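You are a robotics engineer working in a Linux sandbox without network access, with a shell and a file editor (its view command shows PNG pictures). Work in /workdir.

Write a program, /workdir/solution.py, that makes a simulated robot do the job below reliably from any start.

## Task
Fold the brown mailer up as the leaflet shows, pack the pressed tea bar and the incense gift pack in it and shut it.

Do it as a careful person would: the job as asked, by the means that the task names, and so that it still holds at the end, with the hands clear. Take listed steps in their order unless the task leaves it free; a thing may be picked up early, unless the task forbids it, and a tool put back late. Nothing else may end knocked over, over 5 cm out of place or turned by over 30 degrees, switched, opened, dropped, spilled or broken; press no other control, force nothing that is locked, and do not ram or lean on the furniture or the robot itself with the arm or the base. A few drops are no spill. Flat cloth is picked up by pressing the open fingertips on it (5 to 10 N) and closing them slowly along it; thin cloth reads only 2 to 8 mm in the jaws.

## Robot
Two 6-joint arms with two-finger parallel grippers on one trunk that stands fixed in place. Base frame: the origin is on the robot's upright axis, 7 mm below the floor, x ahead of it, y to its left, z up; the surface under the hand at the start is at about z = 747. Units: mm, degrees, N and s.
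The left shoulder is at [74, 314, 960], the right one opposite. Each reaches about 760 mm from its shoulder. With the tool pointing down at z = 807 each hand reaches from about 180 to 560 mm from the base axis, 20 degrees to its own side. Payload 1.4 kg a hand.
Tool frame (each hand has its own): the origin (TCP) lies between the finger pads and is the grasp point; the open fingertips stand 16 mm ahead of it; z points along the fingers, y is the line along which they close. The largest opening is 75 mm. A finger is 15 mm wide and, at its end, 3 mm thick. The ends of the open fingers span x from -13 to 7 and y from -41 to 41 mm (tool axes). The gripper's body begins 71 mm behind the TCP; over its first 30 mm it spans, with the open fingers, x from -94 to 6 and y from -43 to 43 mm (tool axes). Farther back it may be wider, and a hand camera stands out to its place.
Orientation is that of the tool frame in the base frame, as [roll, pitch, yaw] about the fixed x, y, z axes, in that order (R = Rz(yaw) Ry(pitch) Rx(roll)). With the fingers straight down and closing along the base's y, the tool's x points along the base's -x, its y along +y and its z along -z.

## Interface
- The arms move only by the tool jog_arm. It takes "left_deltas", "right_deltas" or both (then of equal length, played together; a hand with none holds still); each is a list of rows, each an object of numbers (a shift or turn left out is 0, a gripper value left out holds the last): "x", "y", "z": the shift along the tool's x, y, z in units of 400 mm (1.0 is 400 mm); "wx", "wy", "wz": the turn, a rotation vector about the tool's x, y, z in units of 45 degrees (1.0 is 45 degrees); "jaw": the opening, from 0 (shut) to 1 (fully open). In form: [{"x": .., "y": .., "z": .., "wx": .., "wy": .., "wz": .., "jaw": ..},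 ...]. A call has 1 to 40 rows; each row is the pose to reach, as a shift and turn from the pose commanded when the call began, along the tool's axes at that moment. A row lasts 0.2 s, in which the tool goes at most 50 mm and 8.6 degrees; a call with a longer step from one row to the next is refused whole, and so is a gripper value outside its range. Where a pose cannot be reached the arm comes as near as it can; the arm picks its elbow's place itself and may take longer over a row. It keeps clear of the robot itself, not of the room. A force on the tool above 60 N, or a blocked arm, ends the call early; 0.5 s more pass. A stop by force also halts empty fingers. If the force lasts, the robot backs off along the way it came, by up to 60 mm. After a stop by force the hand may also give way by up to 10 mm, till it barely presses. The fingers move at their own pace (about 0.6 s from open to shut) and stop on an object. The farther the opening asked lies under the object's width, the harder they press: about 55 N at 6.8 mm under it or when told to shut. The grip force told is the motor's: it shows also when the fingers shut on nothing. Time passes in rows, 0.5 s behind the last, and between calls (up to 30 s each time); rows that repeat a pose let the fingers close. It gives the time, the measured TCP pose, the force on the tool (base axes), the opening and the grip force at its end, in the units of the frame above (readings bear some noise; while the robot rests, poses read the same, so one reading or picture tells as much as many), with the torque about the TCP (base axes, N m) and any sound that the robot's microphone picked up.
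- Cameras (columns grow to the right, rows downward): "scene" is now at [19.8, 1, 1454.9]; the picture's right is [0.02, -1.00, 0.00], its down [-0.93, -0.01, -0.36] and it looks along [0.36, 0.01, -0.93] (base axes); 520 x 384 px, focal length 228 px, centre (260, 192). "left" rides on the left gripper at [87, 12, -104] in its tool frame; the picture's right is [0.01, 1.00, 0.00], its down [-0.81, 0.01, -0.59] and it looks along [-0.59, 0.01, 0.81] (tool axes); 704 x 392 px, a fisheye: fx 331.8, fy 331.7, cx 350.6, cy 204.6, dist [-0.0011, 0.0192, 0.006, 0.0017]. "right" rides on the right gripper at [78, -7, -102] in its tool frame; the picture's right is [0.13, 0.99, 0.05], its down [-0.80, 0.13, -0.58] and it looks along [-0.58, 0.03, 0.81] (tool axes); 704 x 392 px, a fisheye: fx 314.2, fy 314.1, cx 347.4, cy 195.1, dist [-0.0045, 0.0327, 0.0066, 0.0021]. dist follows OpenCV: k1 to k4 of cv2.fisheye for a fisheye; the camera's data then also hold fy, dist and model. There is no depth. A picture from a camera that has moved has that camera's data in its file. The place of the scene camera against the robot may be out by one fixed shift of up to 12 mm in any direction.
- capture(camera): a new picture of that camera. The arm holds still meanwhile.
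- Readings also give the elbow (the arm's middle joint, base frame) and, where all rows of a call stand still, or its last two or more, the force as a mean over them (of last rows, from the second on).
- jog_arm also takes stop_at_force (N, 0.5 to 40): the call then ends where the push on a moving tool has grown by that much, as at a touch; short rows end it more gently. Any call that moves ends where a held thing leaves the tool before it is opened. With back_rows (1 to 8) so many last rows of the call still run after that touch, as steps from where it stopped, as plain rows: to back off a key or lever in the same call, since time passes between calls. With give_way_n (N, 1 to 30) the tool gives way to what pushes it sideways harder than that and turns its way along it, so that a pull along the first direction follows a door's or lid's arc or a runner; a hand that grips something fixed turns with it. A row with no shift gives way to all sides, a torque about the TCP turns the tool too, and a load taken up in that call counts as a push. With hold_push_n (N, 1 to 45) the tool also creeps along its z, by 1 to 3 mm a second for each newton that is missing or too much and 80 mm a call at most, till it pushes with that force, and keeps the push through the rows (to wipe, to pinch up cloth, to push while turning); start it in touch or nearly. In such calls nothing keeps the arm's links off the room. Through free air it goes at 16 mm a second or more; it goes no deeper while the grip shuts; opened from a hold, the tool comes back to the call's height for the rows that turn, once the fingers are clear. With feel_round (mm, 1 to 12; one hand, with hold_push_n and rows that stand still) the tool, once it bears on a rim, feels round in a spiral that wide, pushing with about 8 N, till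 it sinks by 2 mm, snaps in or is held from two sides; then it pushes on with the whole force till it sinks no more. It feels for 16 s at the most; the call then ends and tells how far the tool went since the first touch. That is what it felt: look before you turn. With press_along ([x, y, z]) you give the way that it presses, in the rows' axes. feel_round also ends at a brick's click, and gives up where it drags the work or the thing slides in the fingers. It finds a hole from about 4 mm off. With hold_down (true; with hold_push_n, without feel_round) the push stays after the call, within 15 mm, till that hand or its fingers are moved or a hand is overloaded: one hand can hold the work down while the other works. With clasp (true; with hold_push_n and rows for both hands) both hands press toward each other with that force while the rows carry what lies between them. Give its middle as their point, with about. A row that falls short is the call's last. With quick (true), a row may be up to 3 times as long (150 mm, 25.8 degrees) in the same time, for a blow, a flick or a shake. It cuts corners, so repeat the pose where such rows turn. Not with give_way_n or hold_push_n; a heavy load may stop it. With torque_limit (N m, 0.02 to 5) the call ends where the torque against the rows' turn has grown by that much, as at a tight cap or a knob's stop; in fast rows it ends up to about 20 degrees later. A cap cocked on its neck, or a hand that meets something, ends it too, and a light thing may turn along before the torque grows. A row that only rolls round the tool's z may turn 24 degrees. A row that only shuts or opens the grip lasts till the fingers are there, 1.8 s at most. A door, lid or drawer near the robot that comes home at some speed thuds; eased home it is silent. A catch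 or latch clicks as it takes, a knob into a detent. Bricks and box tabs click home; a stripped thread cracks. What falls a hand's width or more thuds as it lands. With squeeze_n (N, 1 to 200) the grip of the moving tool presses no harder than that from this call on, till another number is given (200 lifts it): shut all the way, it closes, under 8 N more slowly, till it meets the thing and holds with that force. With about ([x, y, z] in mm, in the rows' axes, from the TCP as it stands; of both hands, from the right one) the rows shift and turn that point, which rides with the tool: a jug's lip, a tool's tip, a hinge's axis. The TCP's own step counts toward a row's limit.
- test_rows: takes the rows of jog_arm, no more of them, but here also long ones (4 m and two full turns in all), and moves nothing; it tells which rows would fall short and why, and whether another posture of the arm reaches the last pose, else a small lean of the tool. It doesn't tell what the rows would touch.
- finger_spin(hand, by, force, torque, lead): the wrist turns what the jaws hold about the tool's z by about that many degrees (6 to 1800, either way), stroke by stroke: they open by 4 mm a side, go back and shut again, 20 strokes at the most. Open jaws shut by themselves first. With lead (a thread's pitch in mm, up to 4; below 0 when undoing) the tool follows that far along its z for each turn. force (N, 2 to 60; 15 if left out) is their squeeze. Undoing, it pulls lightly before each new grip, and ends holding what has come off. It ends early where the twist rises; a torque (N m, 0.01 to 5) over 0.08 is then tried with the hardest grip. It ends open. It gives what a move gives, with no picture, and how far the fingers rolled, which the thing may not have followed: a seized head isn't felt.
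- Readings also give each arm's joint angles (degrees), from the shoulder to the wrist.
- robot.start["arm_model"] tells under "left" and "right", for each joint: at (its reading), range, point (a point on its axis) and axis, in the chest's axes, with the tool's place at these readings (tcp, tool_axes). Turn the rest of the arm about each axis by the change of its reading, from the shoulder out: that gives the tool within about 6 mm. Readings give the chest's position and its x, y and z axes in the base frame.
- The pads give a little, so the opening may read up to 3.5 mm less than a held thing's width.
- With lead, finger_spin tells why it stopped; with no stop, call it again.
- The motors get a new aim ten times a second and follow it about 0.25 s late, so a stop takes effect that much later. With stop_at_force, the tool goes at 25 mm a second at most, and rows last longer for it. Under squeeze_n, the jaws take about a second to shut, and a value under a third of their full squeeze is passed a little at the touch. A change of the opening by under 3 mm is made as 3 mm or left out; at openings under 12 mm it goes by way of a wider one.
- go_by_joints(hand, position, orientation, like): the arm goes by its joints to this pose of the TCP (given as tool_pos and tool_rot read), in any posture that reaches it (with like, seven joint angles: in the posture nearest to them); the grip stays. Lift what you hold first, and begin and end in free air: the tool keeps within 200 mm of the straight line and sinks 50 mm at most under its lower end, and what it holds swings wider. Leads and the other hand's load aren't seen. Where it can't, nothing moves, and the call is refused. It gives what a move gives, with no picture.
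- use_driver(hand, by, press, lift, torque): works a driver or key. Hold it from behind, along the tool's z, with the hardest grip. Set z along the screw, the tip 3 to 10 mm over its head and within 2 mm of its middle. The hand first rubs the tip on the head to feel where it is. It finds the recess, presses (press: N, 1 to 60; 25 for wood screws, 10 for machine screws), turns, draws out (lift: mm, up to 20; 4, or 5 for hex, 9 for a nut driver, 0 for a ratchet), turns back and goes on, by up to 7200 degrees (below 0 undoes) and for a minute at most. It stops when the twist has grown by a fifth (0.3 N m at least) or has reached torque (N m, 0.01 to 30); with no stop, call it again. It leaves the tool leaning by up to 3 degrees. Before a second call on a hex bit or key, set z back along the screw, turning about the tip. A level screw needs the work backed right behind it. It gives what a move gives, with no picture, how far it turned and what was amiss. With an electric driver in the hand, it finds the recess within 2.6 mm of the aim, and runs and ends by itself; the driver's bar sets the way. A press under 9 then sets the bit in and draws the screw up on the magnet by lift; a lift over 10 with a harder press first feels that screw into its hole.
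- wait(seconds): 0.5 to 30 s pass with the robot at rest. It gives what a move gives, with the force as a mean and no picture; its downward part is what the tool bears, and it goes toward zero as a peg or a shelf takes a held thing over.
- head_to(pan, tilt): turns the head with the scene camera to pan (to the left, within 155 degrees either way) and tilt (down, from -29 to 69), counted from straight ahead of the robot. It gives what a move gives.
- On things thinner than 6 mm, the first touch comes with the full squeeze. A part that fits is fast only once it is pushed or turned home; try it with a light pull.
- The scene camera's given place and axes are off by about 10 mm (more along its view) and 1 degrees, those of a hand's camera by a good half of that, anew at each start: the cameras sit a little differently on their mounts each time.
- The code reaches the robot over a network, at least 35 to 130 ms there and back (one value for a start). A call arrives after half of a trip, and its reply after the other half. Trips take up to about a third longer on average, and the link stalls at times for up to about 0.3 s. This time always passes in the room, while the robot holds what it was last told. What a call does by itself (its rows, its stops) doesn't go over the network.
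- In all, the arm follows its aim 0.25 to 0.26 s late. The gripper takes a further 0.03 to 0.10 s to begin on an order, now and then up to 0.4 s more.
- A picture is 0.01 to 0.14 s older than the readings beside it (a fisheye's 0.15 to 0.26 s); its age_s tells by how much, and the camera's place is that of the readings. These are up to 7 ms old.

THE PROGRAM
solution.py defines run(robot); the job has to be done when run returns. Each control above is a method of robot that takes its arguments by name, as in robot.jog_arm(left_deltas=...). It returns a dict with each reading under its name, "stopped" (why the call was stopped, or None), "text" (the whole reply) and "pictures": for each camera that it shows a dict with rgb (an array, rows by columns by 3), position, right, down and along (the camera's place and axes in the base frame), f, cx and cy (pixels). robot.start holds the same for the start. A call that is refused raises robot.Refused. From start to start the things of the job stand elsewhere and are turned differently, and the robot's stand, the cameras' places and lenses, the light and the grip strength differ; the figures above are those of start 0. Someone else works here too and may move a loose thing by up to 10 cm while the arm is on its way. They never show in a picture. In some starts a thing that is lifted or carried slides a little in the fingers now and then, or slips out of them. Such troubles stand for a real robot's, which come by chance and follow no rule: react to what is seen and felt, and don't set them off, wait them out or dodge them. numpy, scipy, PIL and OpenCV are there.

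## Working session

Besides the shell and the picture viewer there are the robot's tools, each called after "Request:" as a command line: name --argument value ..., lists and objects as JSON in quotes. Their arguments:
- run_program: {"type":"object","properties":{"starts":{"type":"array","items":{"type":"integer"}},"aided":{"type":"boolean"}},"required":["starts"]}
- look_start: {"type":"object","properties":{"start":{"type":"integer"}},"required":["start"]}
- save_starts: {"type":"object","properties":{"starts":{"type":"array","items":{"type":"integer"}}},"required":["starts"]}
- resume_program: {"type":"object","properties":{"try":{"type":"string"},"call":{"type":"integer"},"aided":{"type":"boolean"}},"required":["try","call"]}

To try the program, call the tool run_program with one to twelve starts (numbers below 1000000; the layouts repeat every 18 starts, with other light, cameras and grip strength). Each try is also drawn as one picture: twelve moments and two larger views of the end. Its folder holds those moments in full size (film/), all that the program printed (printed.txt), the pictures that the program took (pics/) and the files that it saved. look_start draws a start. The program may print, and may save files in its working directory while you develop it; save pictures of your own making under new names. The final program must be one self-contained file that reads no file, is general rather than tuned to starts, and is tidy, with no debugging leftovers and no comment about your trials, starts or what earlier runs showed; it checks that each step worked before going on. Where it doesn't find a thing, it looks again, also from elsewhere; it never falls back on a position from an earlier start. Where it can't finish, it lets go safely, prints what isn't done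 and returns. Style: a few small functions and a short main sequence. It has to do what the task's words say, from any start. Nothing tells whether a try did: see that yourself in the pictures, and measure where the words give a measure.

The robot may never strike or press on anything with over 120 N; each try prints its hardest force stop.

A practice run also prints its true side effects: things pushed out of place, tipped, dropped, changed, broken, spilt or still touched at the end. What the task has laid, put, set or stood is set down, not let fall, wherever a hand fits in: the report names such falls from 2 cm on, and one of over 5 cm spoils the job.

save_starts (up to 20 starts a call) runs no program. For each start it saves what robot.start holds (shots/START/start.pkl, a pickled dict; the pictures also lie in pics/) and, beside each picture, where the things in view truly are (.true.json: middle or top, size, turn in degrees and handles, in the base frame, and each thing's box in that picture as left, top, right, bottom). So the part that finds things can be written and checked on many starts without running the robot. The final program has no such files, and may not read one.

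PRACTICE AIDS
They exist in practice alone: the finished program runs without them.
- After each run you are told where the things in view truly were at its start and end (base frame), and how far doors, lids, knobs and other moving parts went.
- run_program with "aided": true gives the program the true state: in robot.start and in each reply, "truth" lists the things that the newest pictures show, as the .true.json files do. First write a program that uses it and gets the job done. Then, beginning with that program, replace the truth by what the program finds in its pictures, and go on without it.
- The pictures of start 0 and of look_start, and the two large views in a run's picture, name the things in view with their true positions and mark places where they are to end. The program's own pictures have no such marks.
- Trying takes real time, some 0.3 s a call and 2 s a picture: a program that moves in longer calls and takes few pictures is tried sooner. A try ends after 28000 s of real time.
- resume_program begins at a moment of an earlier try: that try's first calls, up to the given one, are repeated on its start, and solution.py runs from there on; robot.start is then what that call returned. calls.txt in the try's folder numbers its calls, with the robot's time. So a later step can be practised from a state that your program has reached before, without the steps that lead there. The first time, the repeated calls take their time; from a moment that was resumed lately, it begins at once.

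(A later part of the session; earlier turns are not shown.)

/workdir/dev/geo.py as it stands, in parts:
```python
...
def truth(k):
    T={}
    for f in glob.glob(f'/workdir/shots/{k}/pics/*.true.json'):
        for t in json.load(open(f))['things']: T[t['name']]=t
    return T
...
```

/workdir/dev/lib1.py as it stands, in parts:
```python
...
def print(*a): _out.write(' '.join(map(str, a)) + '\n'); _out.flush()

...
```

```bash
cd /workdir && cat tmp/r1.py; echo ------; cat tmp/g4.py; echo -----; cat dev/t1.py dev/t2.py dev/t3.py dev/t5.py dev/t6.py; ls runs shots | head -100
```

```text
import sys; sys.path.insert(0,'dev')
from geo import *
import core,types
core.say=print
class Dry(Cell):
    def __init__(s,box):
        s.left,s.right=s.arms=(L,R); s.box=box; s.log=[]
        for a in s.arms: a.aim=a.read=s.rest_pose(a)
    def play(s,tracks,**k):
        for row in zip(*tracks.values()):
            P={a:a.aim for a in s.arms}
            for a,(q,aim) in zip(tracks,row): a.aim=a.read=aim; P[a]=a.nominal(q).but(gap=aim.gap)
            s.log.append((min(a.margin(a.aim) for a in s.arms),min(beam_clear(P[a]) for a in tracks),apart(*P.values()) if norm(P[L].p-P[R].p)<330 else 200))
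    def wait(s,t): pass
if __name__=='__main__':
  for k in range(18):
    m=truth(k).get('brown mailer')
    c=Dry(Mailer(vec(*m['centre'])-1.5*Z,m['yaw'])); print(k,end=' '); raise_front(c); print('    ',np.min(c.log,0))
------
import sys; sys.path[:0]=['dev','tmp']
from g2 import *
for ox in (400,):
  box.origin=vec(ox,0,735)
  for v,fw,gap in ((24,18,52),(-22,-8,42),(-16,-3,42),(4,4,52),(10,20,52)):
    for u,ln in ((-20,-8),(-20,0),(-30,0),(-36,0),(-42,8)):
        tool=rot(fw*X)@rot(ln*Y)@axes(-Z,X)
        p=box.hand(vec(u,v,12+abs(fw)*.35),tool,gap)
        print(ox,v,fw,u,ln,round(R.margin(p)),clear(R,p,box,skip=('base',('front ear',-1),('back ear',-1),('top',-1),('outer',-1)),lim=14))
-----
def pinch_up(c, arm, crease, way, length, camera, moment, top=35, N=20, sq=12):
    box = c.box; spindle = np.cross(way, Z); crease = crease + Z * 1.5
    def pose(a, gap, N=0, f=0, up=0, share=0):
        turn = rot(a * spindle); tool = turn @ rot(-3.5 * spindle) @ axes(-Z, camera)
        p = box.hand(crease - 6 * way + Z * (1.5 + up), tool, gap, -N * (1 - share) * Z, finger=-way)
        return p.pushing(box.axes @ (f * turn @ Z - N * share * Z), box.at(*(crease + length * turn @ way)))
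    g = min(length + 13, 75)
    c.swing({arm: pose(0, g, up=60)})
    c.move({arm: [pose(0, g, up=15), pose(0, g, up=-2)]}, speed=10)
    c.move({arm: pose(0, g, N, share=.4)}); snap(c, arm.name[0])
    c.play({arm: [(arm.links(arm.aim), arm.aim.but(gap=0))]}, rest=4, squeeze_n=sq); snap(c, arm.name[0])
    g = arm.read.gap
    for a in (0, 10, 20, top):
        c.move({arm: pose(a, g, N, moment / length * min(a / 15, 1)).but(gap=0)}, turn=4)
    snap(c, arm.name[0])
    c.move({arm: pose(top / 2, g, N).but(gap=0)})
    c.play({arm: [(arm.links(arm.aim), arm.aim.but(gap=75))]}, rest=2, squeeze_n=200)
    c.move({arm: [pose(top / 2, 75), pose(top / 2, 75, up=60)]})
def trial(c):
    c.park(); c.find_blank()
    t=time.time(); c.survey(FIRST_LOOKS+MORE_LOOKS); say(time.time()-t)
    say(c.box.origin, c.box.angle['base'], SPY.T['brown mailer']['centre'], [f['result'][0] for f in FITS])
    for a in c.arms: say(a.errors, a.mount[0])
    say(np.sqrt((c.misses[22:].reshape(-1,6)**2).mean(0)))
    mark(c,'cal'); SPY.verbose=1
    pinch_up(c, c.right, vec(30,-54,0), -Y, 59, X, 220); snap(c,'r')
def pinch_up(c, arm, crease, way, length, camera, moment, top=35, N=26, sq=12, lean=0*X):
    box = c.box; spindle = np.cross(way, Z); crease = crease + Z * 1.5
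    def pose(a, gap, N=0, f=0, up=0, share=0, back=7):
        turn = rot(a * spindle); tool = turn @ rot(-3.5 * spindle) @ axes(-Z+lean, camera)
        p = box.hand(crease - back * way + Z * (1.5 + up), tool, gap, -N * (1 - share) * Z, finger=-way)
        return p.pushing(box.axes @ (f * turn @ Z - N * share * Z), box.at(*(crease + length * turn @ way)))
    g = min(length + 16, 75); bk = g - length - 4
    c.swing({arm: pose(0, g, up=60, back=bk)})
    c.move({arm: [pose(0, g, up=15, back=bk), pose(0, g, up=-1, back=bk)]}, speed=10)
    c.move({arm: pose(0, g, N, share=.15, back=bk)})
    g = length + 8
    c.move({arm: pose(0, g, N, share=.15)}, speed=2); snap(c, arm.name[0])
    c.play({arm: [(arm.links(arm.aim), arm.aim.but(gap=0))]}, rest=3, squeeze_n=sq)
    for a in (7, 15, 25, top):
        c.move({arm: pose(a, g, N, moment / length * min(a / 15, 1)).but(gap=0)}, turn=5)
    snap(c, arm.name[0])
    c.move({arm: pose(top / 2, g, N).but(gap=0)})
    c.play({arm: [(arm.links(arm.aim), arm.aim.but(gap=75))]}, rest=2, squeeze_n=200)
    c.move({arm: [pose(top / 2, 75), pose(top / 2, 75, up=60, back=8)]}, speed=15)
def trial(c):
    SPY.verbose=1
    pinch_up(c, c.right, vec(30,-54,0), -Y, 59, X, 220, lean=-.25*X); snap(c,'r')
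    fit(c.box,[c.view(c.right),c.view()],doubts(5,2,{'front':15})); say(c.box.origin,angs(c.box.angle))
    pinch_up(c, c.right, vec(164,0,0), X, 57, -Y, 130); snap(c,'r')
def drag(c, arm, at, N, shift, turn, camera=-Y):
    box = c.box
    p = box.hand(vec(*at, 3), axes(-Z, camera), 75)
    c.swing({arm: p.but(50*Z)})
    c.move({arm: [p.but(12*Z), p.but(-Z)]}, speed=10)
    p = p.pushing(-N*Z, p.p)
    c.move({arm: p})
    q = p.but(box.axes@vec(*shift,0), R=rot(turn*Z)@p.R)
    c.move({arm: q}, speed=6, turn=4)
    c.move({arm: [q.but(push=np.zeros(6)), q.but(60*Z,push=np.zeros(6))]})
    v=c.view(arm)
    m=SPY.T['brown mailer']; say('asked',N,shift,turn,'now',m['centre'],m['yaw'])
    box.origin[:2]=vec(*m['centre'][:2])+c.off; box.angle['base']=m['yaw']
def trial(c):
    SPY.verbose=1
    c.off=c.box.origin[:2]-SPY.T['brown mailer']['centre'][:2]
    drag(c,c.right,(0,30),6,(40,0),0)
    drag(c,c.right,(0,30),6,(0,0),20)
    drag(c,c.right,(0,30),14,(0,0),-20)
    drag(c,c.right,(0,30),3,(0,0),20)
def raise_back(c):
    box=c.box; lid=c.left if box.axes[1,1]>0 else c.right; front=c.right if lid is c.left else c.left
    pry(c,lid,Hinge(box,'tuck'),40)
    hold(c,front,vec(0,-8,3),-Y,32)
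    h=Hinge(box,'back')
    c.swing({lid:h.behind(12,245,58)})
    c.move({lid:[h.behind(1.6,232,58),h.behind(1.6,204,58)]},speed=8); snap(c,lid.name[0])
    for a,r in ((15,202),(30,198),(45,192),(52,150),(62,130),(75,52),(90,48),(105,48),(118,48)):
        c.move({lid:h.behind(a,r,58)},speed=12)
    snap(c,'s'); c.wait(10)
    c.move({lid:[h.behind(90,48,58),h.behind(60,52,58),h.behind(25,130,58)]},speed=12)
    let_go(c,front)
    return lid,front
def trial(c):
    SPY.verbose=1
    raise_front(c); assert SPY.A['front']>45
    look(c,{'front':68},{'front':15})
    carry(c,vec(385,0),0)
    mark(c,'side')
    raise_back(c)
    look(c,{'back':68,'tuck':15},{'back':15,'lid':10,'tuck':10})
    mark(c,'back')
def trial(c):
    SPY.verbose=1
    overfold_wall(c,'front'); look(c,{'front':84},{'front':10})
    SPY.verbose=0
    pry(c,c.left,Hinge(c.box,'tuck'),28)
    SPY.verbose=1
    overfold_wall(c,'back')
    look(c,{'back':84,'tuck':15},{'back':15,'lid':15,'tuck':10})
    mark(c,'back')
    carry(c,vec(440,0),-90)
    mark(c,'away')
runs:
003_start0
004_start0
005_start0
005_start17
006_start17
007_start17
008_start17
009_start17
010_start17
011_start17
012_start17
013_start17
014_start17
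014_start35
015_start10
015_start4
015_start7
016_start17
017_start17
018_start17
019_start17
020_start17
021_start17
022_start17
023_start17
024_start17
025_start17
026_start17
027_start17
028_start17
029_start17
030_start17
031_start17
032_start17
033_start17
034_start17
035_start17
036_start17
037_start17
038_start17
039_start17
040_start17
041_start17
042_start17
043_start17
044_start17
045_start17
046_start17
047_start17
048_start17

shots:
0
1
10
11
12
13
14
15
16
17
2
3
4
5
6
7
8
9
```

```bash
cd /workdir && cat tmp/g2.py; ./mk t15 >/dev/null; python3 - <<'E'
import sys; sys.path.insert(0,'dev')
from geo import *
for k in range(18):
    T=truth(k); m=T['brown mailer']
    print(k,'M',np.round(m['centre']),round(m['yaw']),*[(n[:3],np.round(T[n]['centre'][:2]).tolist(),round(T[n]['yaw'])) for n in T if 'tea' in n or 'incense' in n])
print([n for n in T])
import glob
ims=[cv2.imread(glob.glob(f'shots/{k}/pics/*scene.png')[0]) for k in (0,2,3,5,6,9)]
cv2.imwrite('tmp/a.png',np.vstack([np.hstack(ims[:3]),np.hstack(ims[3:])]))
E
```

```text
import sys; sys.path[:0]=['dev','tmp']
from r1 import *
core.snap=lambda *a:None
class D(Dry):
    def play(s,tracks,**k):
        n=len(s.log); super().play(tracks); print(np.min(s.log[n:],0),*[(a.links(a.aim).round(),clear(a,a.aim,s.box,first=2,lim=5)) for a in tracks])
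    def insist(s,*a): pass
box=Mailer((410,7,735),-90)
box.angle|={n:90 for n in NAMES if n in('front','back') or (not isinstance(n,str) and n[0]!='wing')}|{'tuck':12}
if __name__=='__main__':
    c=D(box); press_home(c,-1); fold_wing(c,1); box.angle['wing',1]=box.angle['wing',-1]=86
    c=D(box); print(); hold(c,c.left,vec(-95.5,-5,62),-X,38,0,34); fold_tuck(c); c.box.angle['tuck']=55; print(); shut_lid(c)
0 M [326.  63. 749.] -89 ('pre', [373.0, 350.0], -83) ('inc', [337.0, -251.0], 53)
1 M [406. -38. 742.] 14 ('pre', [395.0, -266.0], 169) ('inc', [306.0, 420.0], -38)
2 M [444. -54. 750.] -170 ('pre', [344.0, 205.0], -137) ('inc', [316.0, -364.0], -124)
3 M [ 305. -127.  742.] -110 ('pre', [335.0, -452.0], -140) ('inc', [317.0, 190.0], 128)
4 M [379.  63. 745.] -4 ('pre', [388.0, -111.0], -11) ('inc', [397.0, 395.0], 4)
5 M [474.  10. 732.] 140 ('pre', [391.0, -323.0], 26) ('inc', [259.0, 338.0], 53)
6 M [414. -38. 744.] 109 ('pre', [328.0, -416.0], 93) ('inc', [479.0, 216.0], -154)
7 M [358. -38. 736.] -77 ('pre', [445.0, -325.0], -177) ('inc', [237.0, 241.0], -143)
8 M [322. -92. 735.] -136 ('pre', [378.0, -376.0], -60) ('inc', [276.0, 143.0], -17)
9 M [399. -64. 736.] 174 ('pre', [393.0, 139.0], -65) ('inc', [228.0, -560.0], 153)
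10 M [409. -34. 750.] -145 ('pre', [349.0, 276.0], 57) ('inc', [490.0, -360.0], 176)
11 M [386. -73. 741.] -76 ('pre', [614.0, -383.0], -92) ('inc', [452.0, 282.0], 163)
12 M [ 407. -257.  749.] 19 ('pre', [368.0, -503.0], 9) ('inc', [320.0, 243.0], 13)
13 M [443.  61. 744.] -100 ('pre', [401.0, 354.0], -172) ('inc', [426.0, -336.0], -45)
14 M [ 350. -173.  736.] 170 ('pre', [458.0, 106.0], -69) ('inc', [494.0, -427.0], -48)
15 M [311. -31. 749.] -88 ('pre', [225.0, 351.0], -180) ('inc', [577.0, -173.0], 33)
16 M [ 481. -144.  743.] -88 ('pre', [489.0, -467.0], 70) ('inc', [410.0, 185.0], 140)
17 M [395.  37. 735.] -88 ('pre', [402.0, 321.0], -76) ('inc', [464.0, -356.0], -45)
['brown mailer', 'pressed tea bar', 'brown mailer inside', 'incense gift pack', 'brown mailer right inner wall', 'brown mailer left outer wall', 'brown mailer right wall top', 'brown mailer left wall top', 'brown mailer left front ear', 'brown mailer right outer wall', 'brown mailer left inner wall', 'brown mailer right front ear', 'brown mailer left back ear', 'brown mailer right back ear', 'brown mailer front wall', 'brown mailer back wall']
```

View /workdir/tmp/a.png

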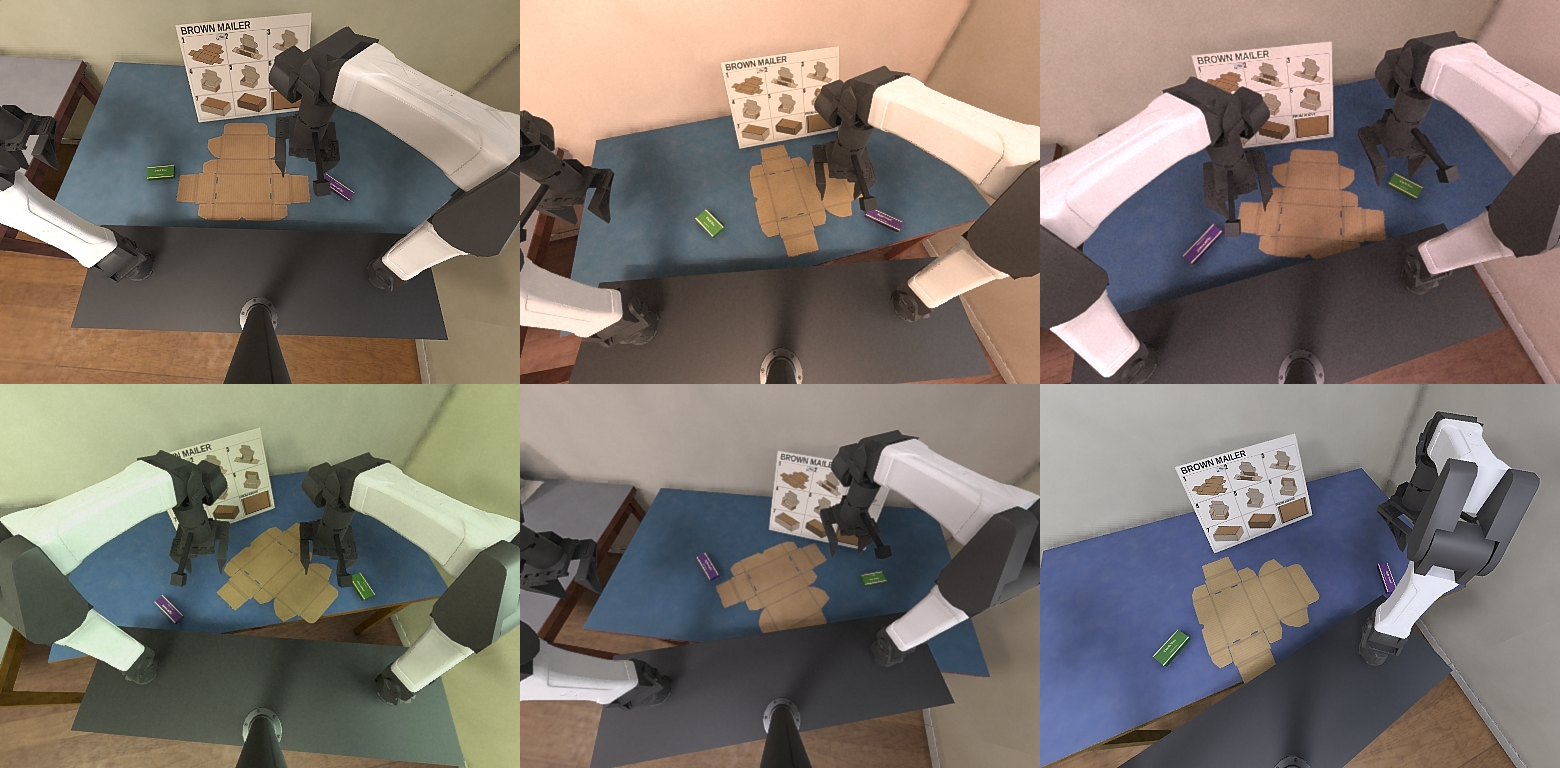

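```bash
cd /workdir && cat runs/048*/out.txt; cat tmp/m3.py | head -40
```

```text
374 l[-87.8  -7.8 110.9] F[-1 -1 -2] g0.0/44 | Lw=85 Lt=95 Tk=54 Lo=90 Li=85 Rw=86 F=90 B=89 Rt=91 Ri=88 Rfe=90 M(417, 1, 735, -91, 0)
375 l[-94.5  -5.7 140.6] F[-1 -3  0] g0.0/44 | 
376 l[-94.7  -6.9  62.7] F[ 0 -1  2] g0.0/45 | 
377 l[-102.   -11.5   50.2] F[ 1  2 31] g0.0/44 | M(417, 1, 737, -91, 1)
378 r[-15.2  20.1 228.2] F[ 3 -2 -1] g50.4/0 | 
379 r[-15.   52.  194.2] F[-2  5  1] g50.4/0 | Lid=3 Rbe=90
380 r[-12.1  30.4 171.5] F[-1  2  4] g50.4/0 | Tk=79 Lid=10 B=91 M(417, 1, 735, -91, 0)
381 r[-11.8  31.1 158.3] F[ 2 -4  4] g50.4/0 | Tk=99
382 r[-10.5  29.3 132.8] F[ 1 -1  3] g41.5/0 | Tk=131 Lid=2
   reach 85.9 95.4
383 r[-10.7  30.7 132.4] F[-2  2  4] g31.2/2 | Tk=140 Lid=5
384 r[-13.4  20.  131.2] F[1 0 2] g31.4/3 | Tk=137 Lid=9
385 r[-12.2  12.9 124.7] F[0 4 5] g31.2/3 | Tk=138 Lid=20
386 r[-12.6   3.3 117.4] F[0 4 4] g31.2/3 | Lid=29 Ro=90
387 r[-12.9  -6.  106.9] F[0 1 4] g31.2/3 | Tk=140 Lw=87 Lid=39 Rw=87
388 r[-12.8 -14.7  88.3] F[-1  1  3] g31.2/2 | Tk=141 Lw=88 Lid=54 Rw=88
  pic 0 s
  pic 1 r
391 r[-15.8 -30.1  79.4] F[1 1 3] g37.2/4 | Tk=124 Lid=66
392 r[-15.2 -42.3  80.7] F[2 0 3] g49.0/2 | Tk=102 Lid=73
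393 r[-13.4 -50.1  67. ] F[ 1 -1  2] g48.7/0 | Tk=90 Lid=89 F=89 Rw=89
394 r[-11.4 -53.5  62.3] F[ 1  0 13] g48.7/0 | Tk=88 Lid=91
395 | 
396 r[-15.1 -55.2 147.9] F[ 0 -1 -1] g48.7/0 | 
  pic 2 s
398 | Lfe=90
  pic 3 l
399 l[-197.8   -6.7  119.5] F[ 0 -1  0] g0.0/45 | 
400 | 
  pic 4 r
END 401 | true F=89 B=91 Lid=91 Tk=88 Rfe=90 Rbe=90 Ro=90 Rt=91 Ri=88 Rw=89 Lfe=90 Lbe=90 Lo=90 Lt=95 Li=85 Lw=88
import sys,time; sys.path[:0]=['dev','tmp']
from geo import *
def start_view(s,cam='scene'):
    v=View(s['pictures'][cam])
    if cam=='scene': v.hide(block((0, 172), (-420, 420), (830, 892)))
    for a in (L,R):
        Rm=Rotation.from_euler('xyz',s[a.name+'_tool_rot'],degrees=True).as_matrix(); p=Pose(s[a.name+'_tool_pos']+TIP*Rm[:,2],Rm)
        parts=hand_parts(p)+arm_parts(a,p)
        for part in parts[:3] if cam==a.name else parts: v.hide(part)
    return v
if __name__=='__main__':
  ims=[]
  for k in range(18):
    s=pickle.load(open(f'shots/{k}/start.pkl','rb')); T=truth(k); m=T['brown mailer']; z=m['foot_top_z'][0]
    v=start_view(s); t=time.time()
    sc,b=search_place(v,Mailer((400,0,740),0),range(-180,180,4)); t1=time.time()-t
    b0=Mailer((*m['centre'][:2],z),m['yaw']); o=[f'{k} {sc:.2f} {b.origin[:2]-b0.origin[:2]} {wrap(b.angle["base"]-m["yaw"])} {t1:.1f}s']
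    v.doubt=vec(10,10,14,1,1,1); fit(b0,[v],doubts(),(45,30,20,12,6,4,3))
    for cam in ('scene','left','right'):
        w=v if cam=='scene' else start_view(s,cam)
        for n in TINTS:
            g=find_good(w,n,z); t=T[n]
            if g: o.append('%s%s %s %.0f %.0f,%.0f'%(cam[0],n[0],(g.middle[:2]-t['centre'][:2]).round().astype(int),wrap(atan2d(g.way[1],g.way[0])-t['yaw'],180),g.length-t['size'][0],g.width-t['size'][1]))
    print(' | '.join(o))
    edge,stand=map_table(v,b0)
    a=v.from_above(v.rgb,z)[0].clip(0,255).astype(np.uint8); a[(edge>0)&(edge<6)]=(255,255,0); a[(stand>0)&(stand<6)]=(255,0,0)
    ims.append(a.transpose(1,0,2)[::-1,::-1,::-1][30:250,25:425])
  ims+= [ims[0]*0]*2
  cv2.imwrite('tmp/a.png',np.vstack([np.hstack(ims[i:i+4]) for i in range(0,20,4)]))
```

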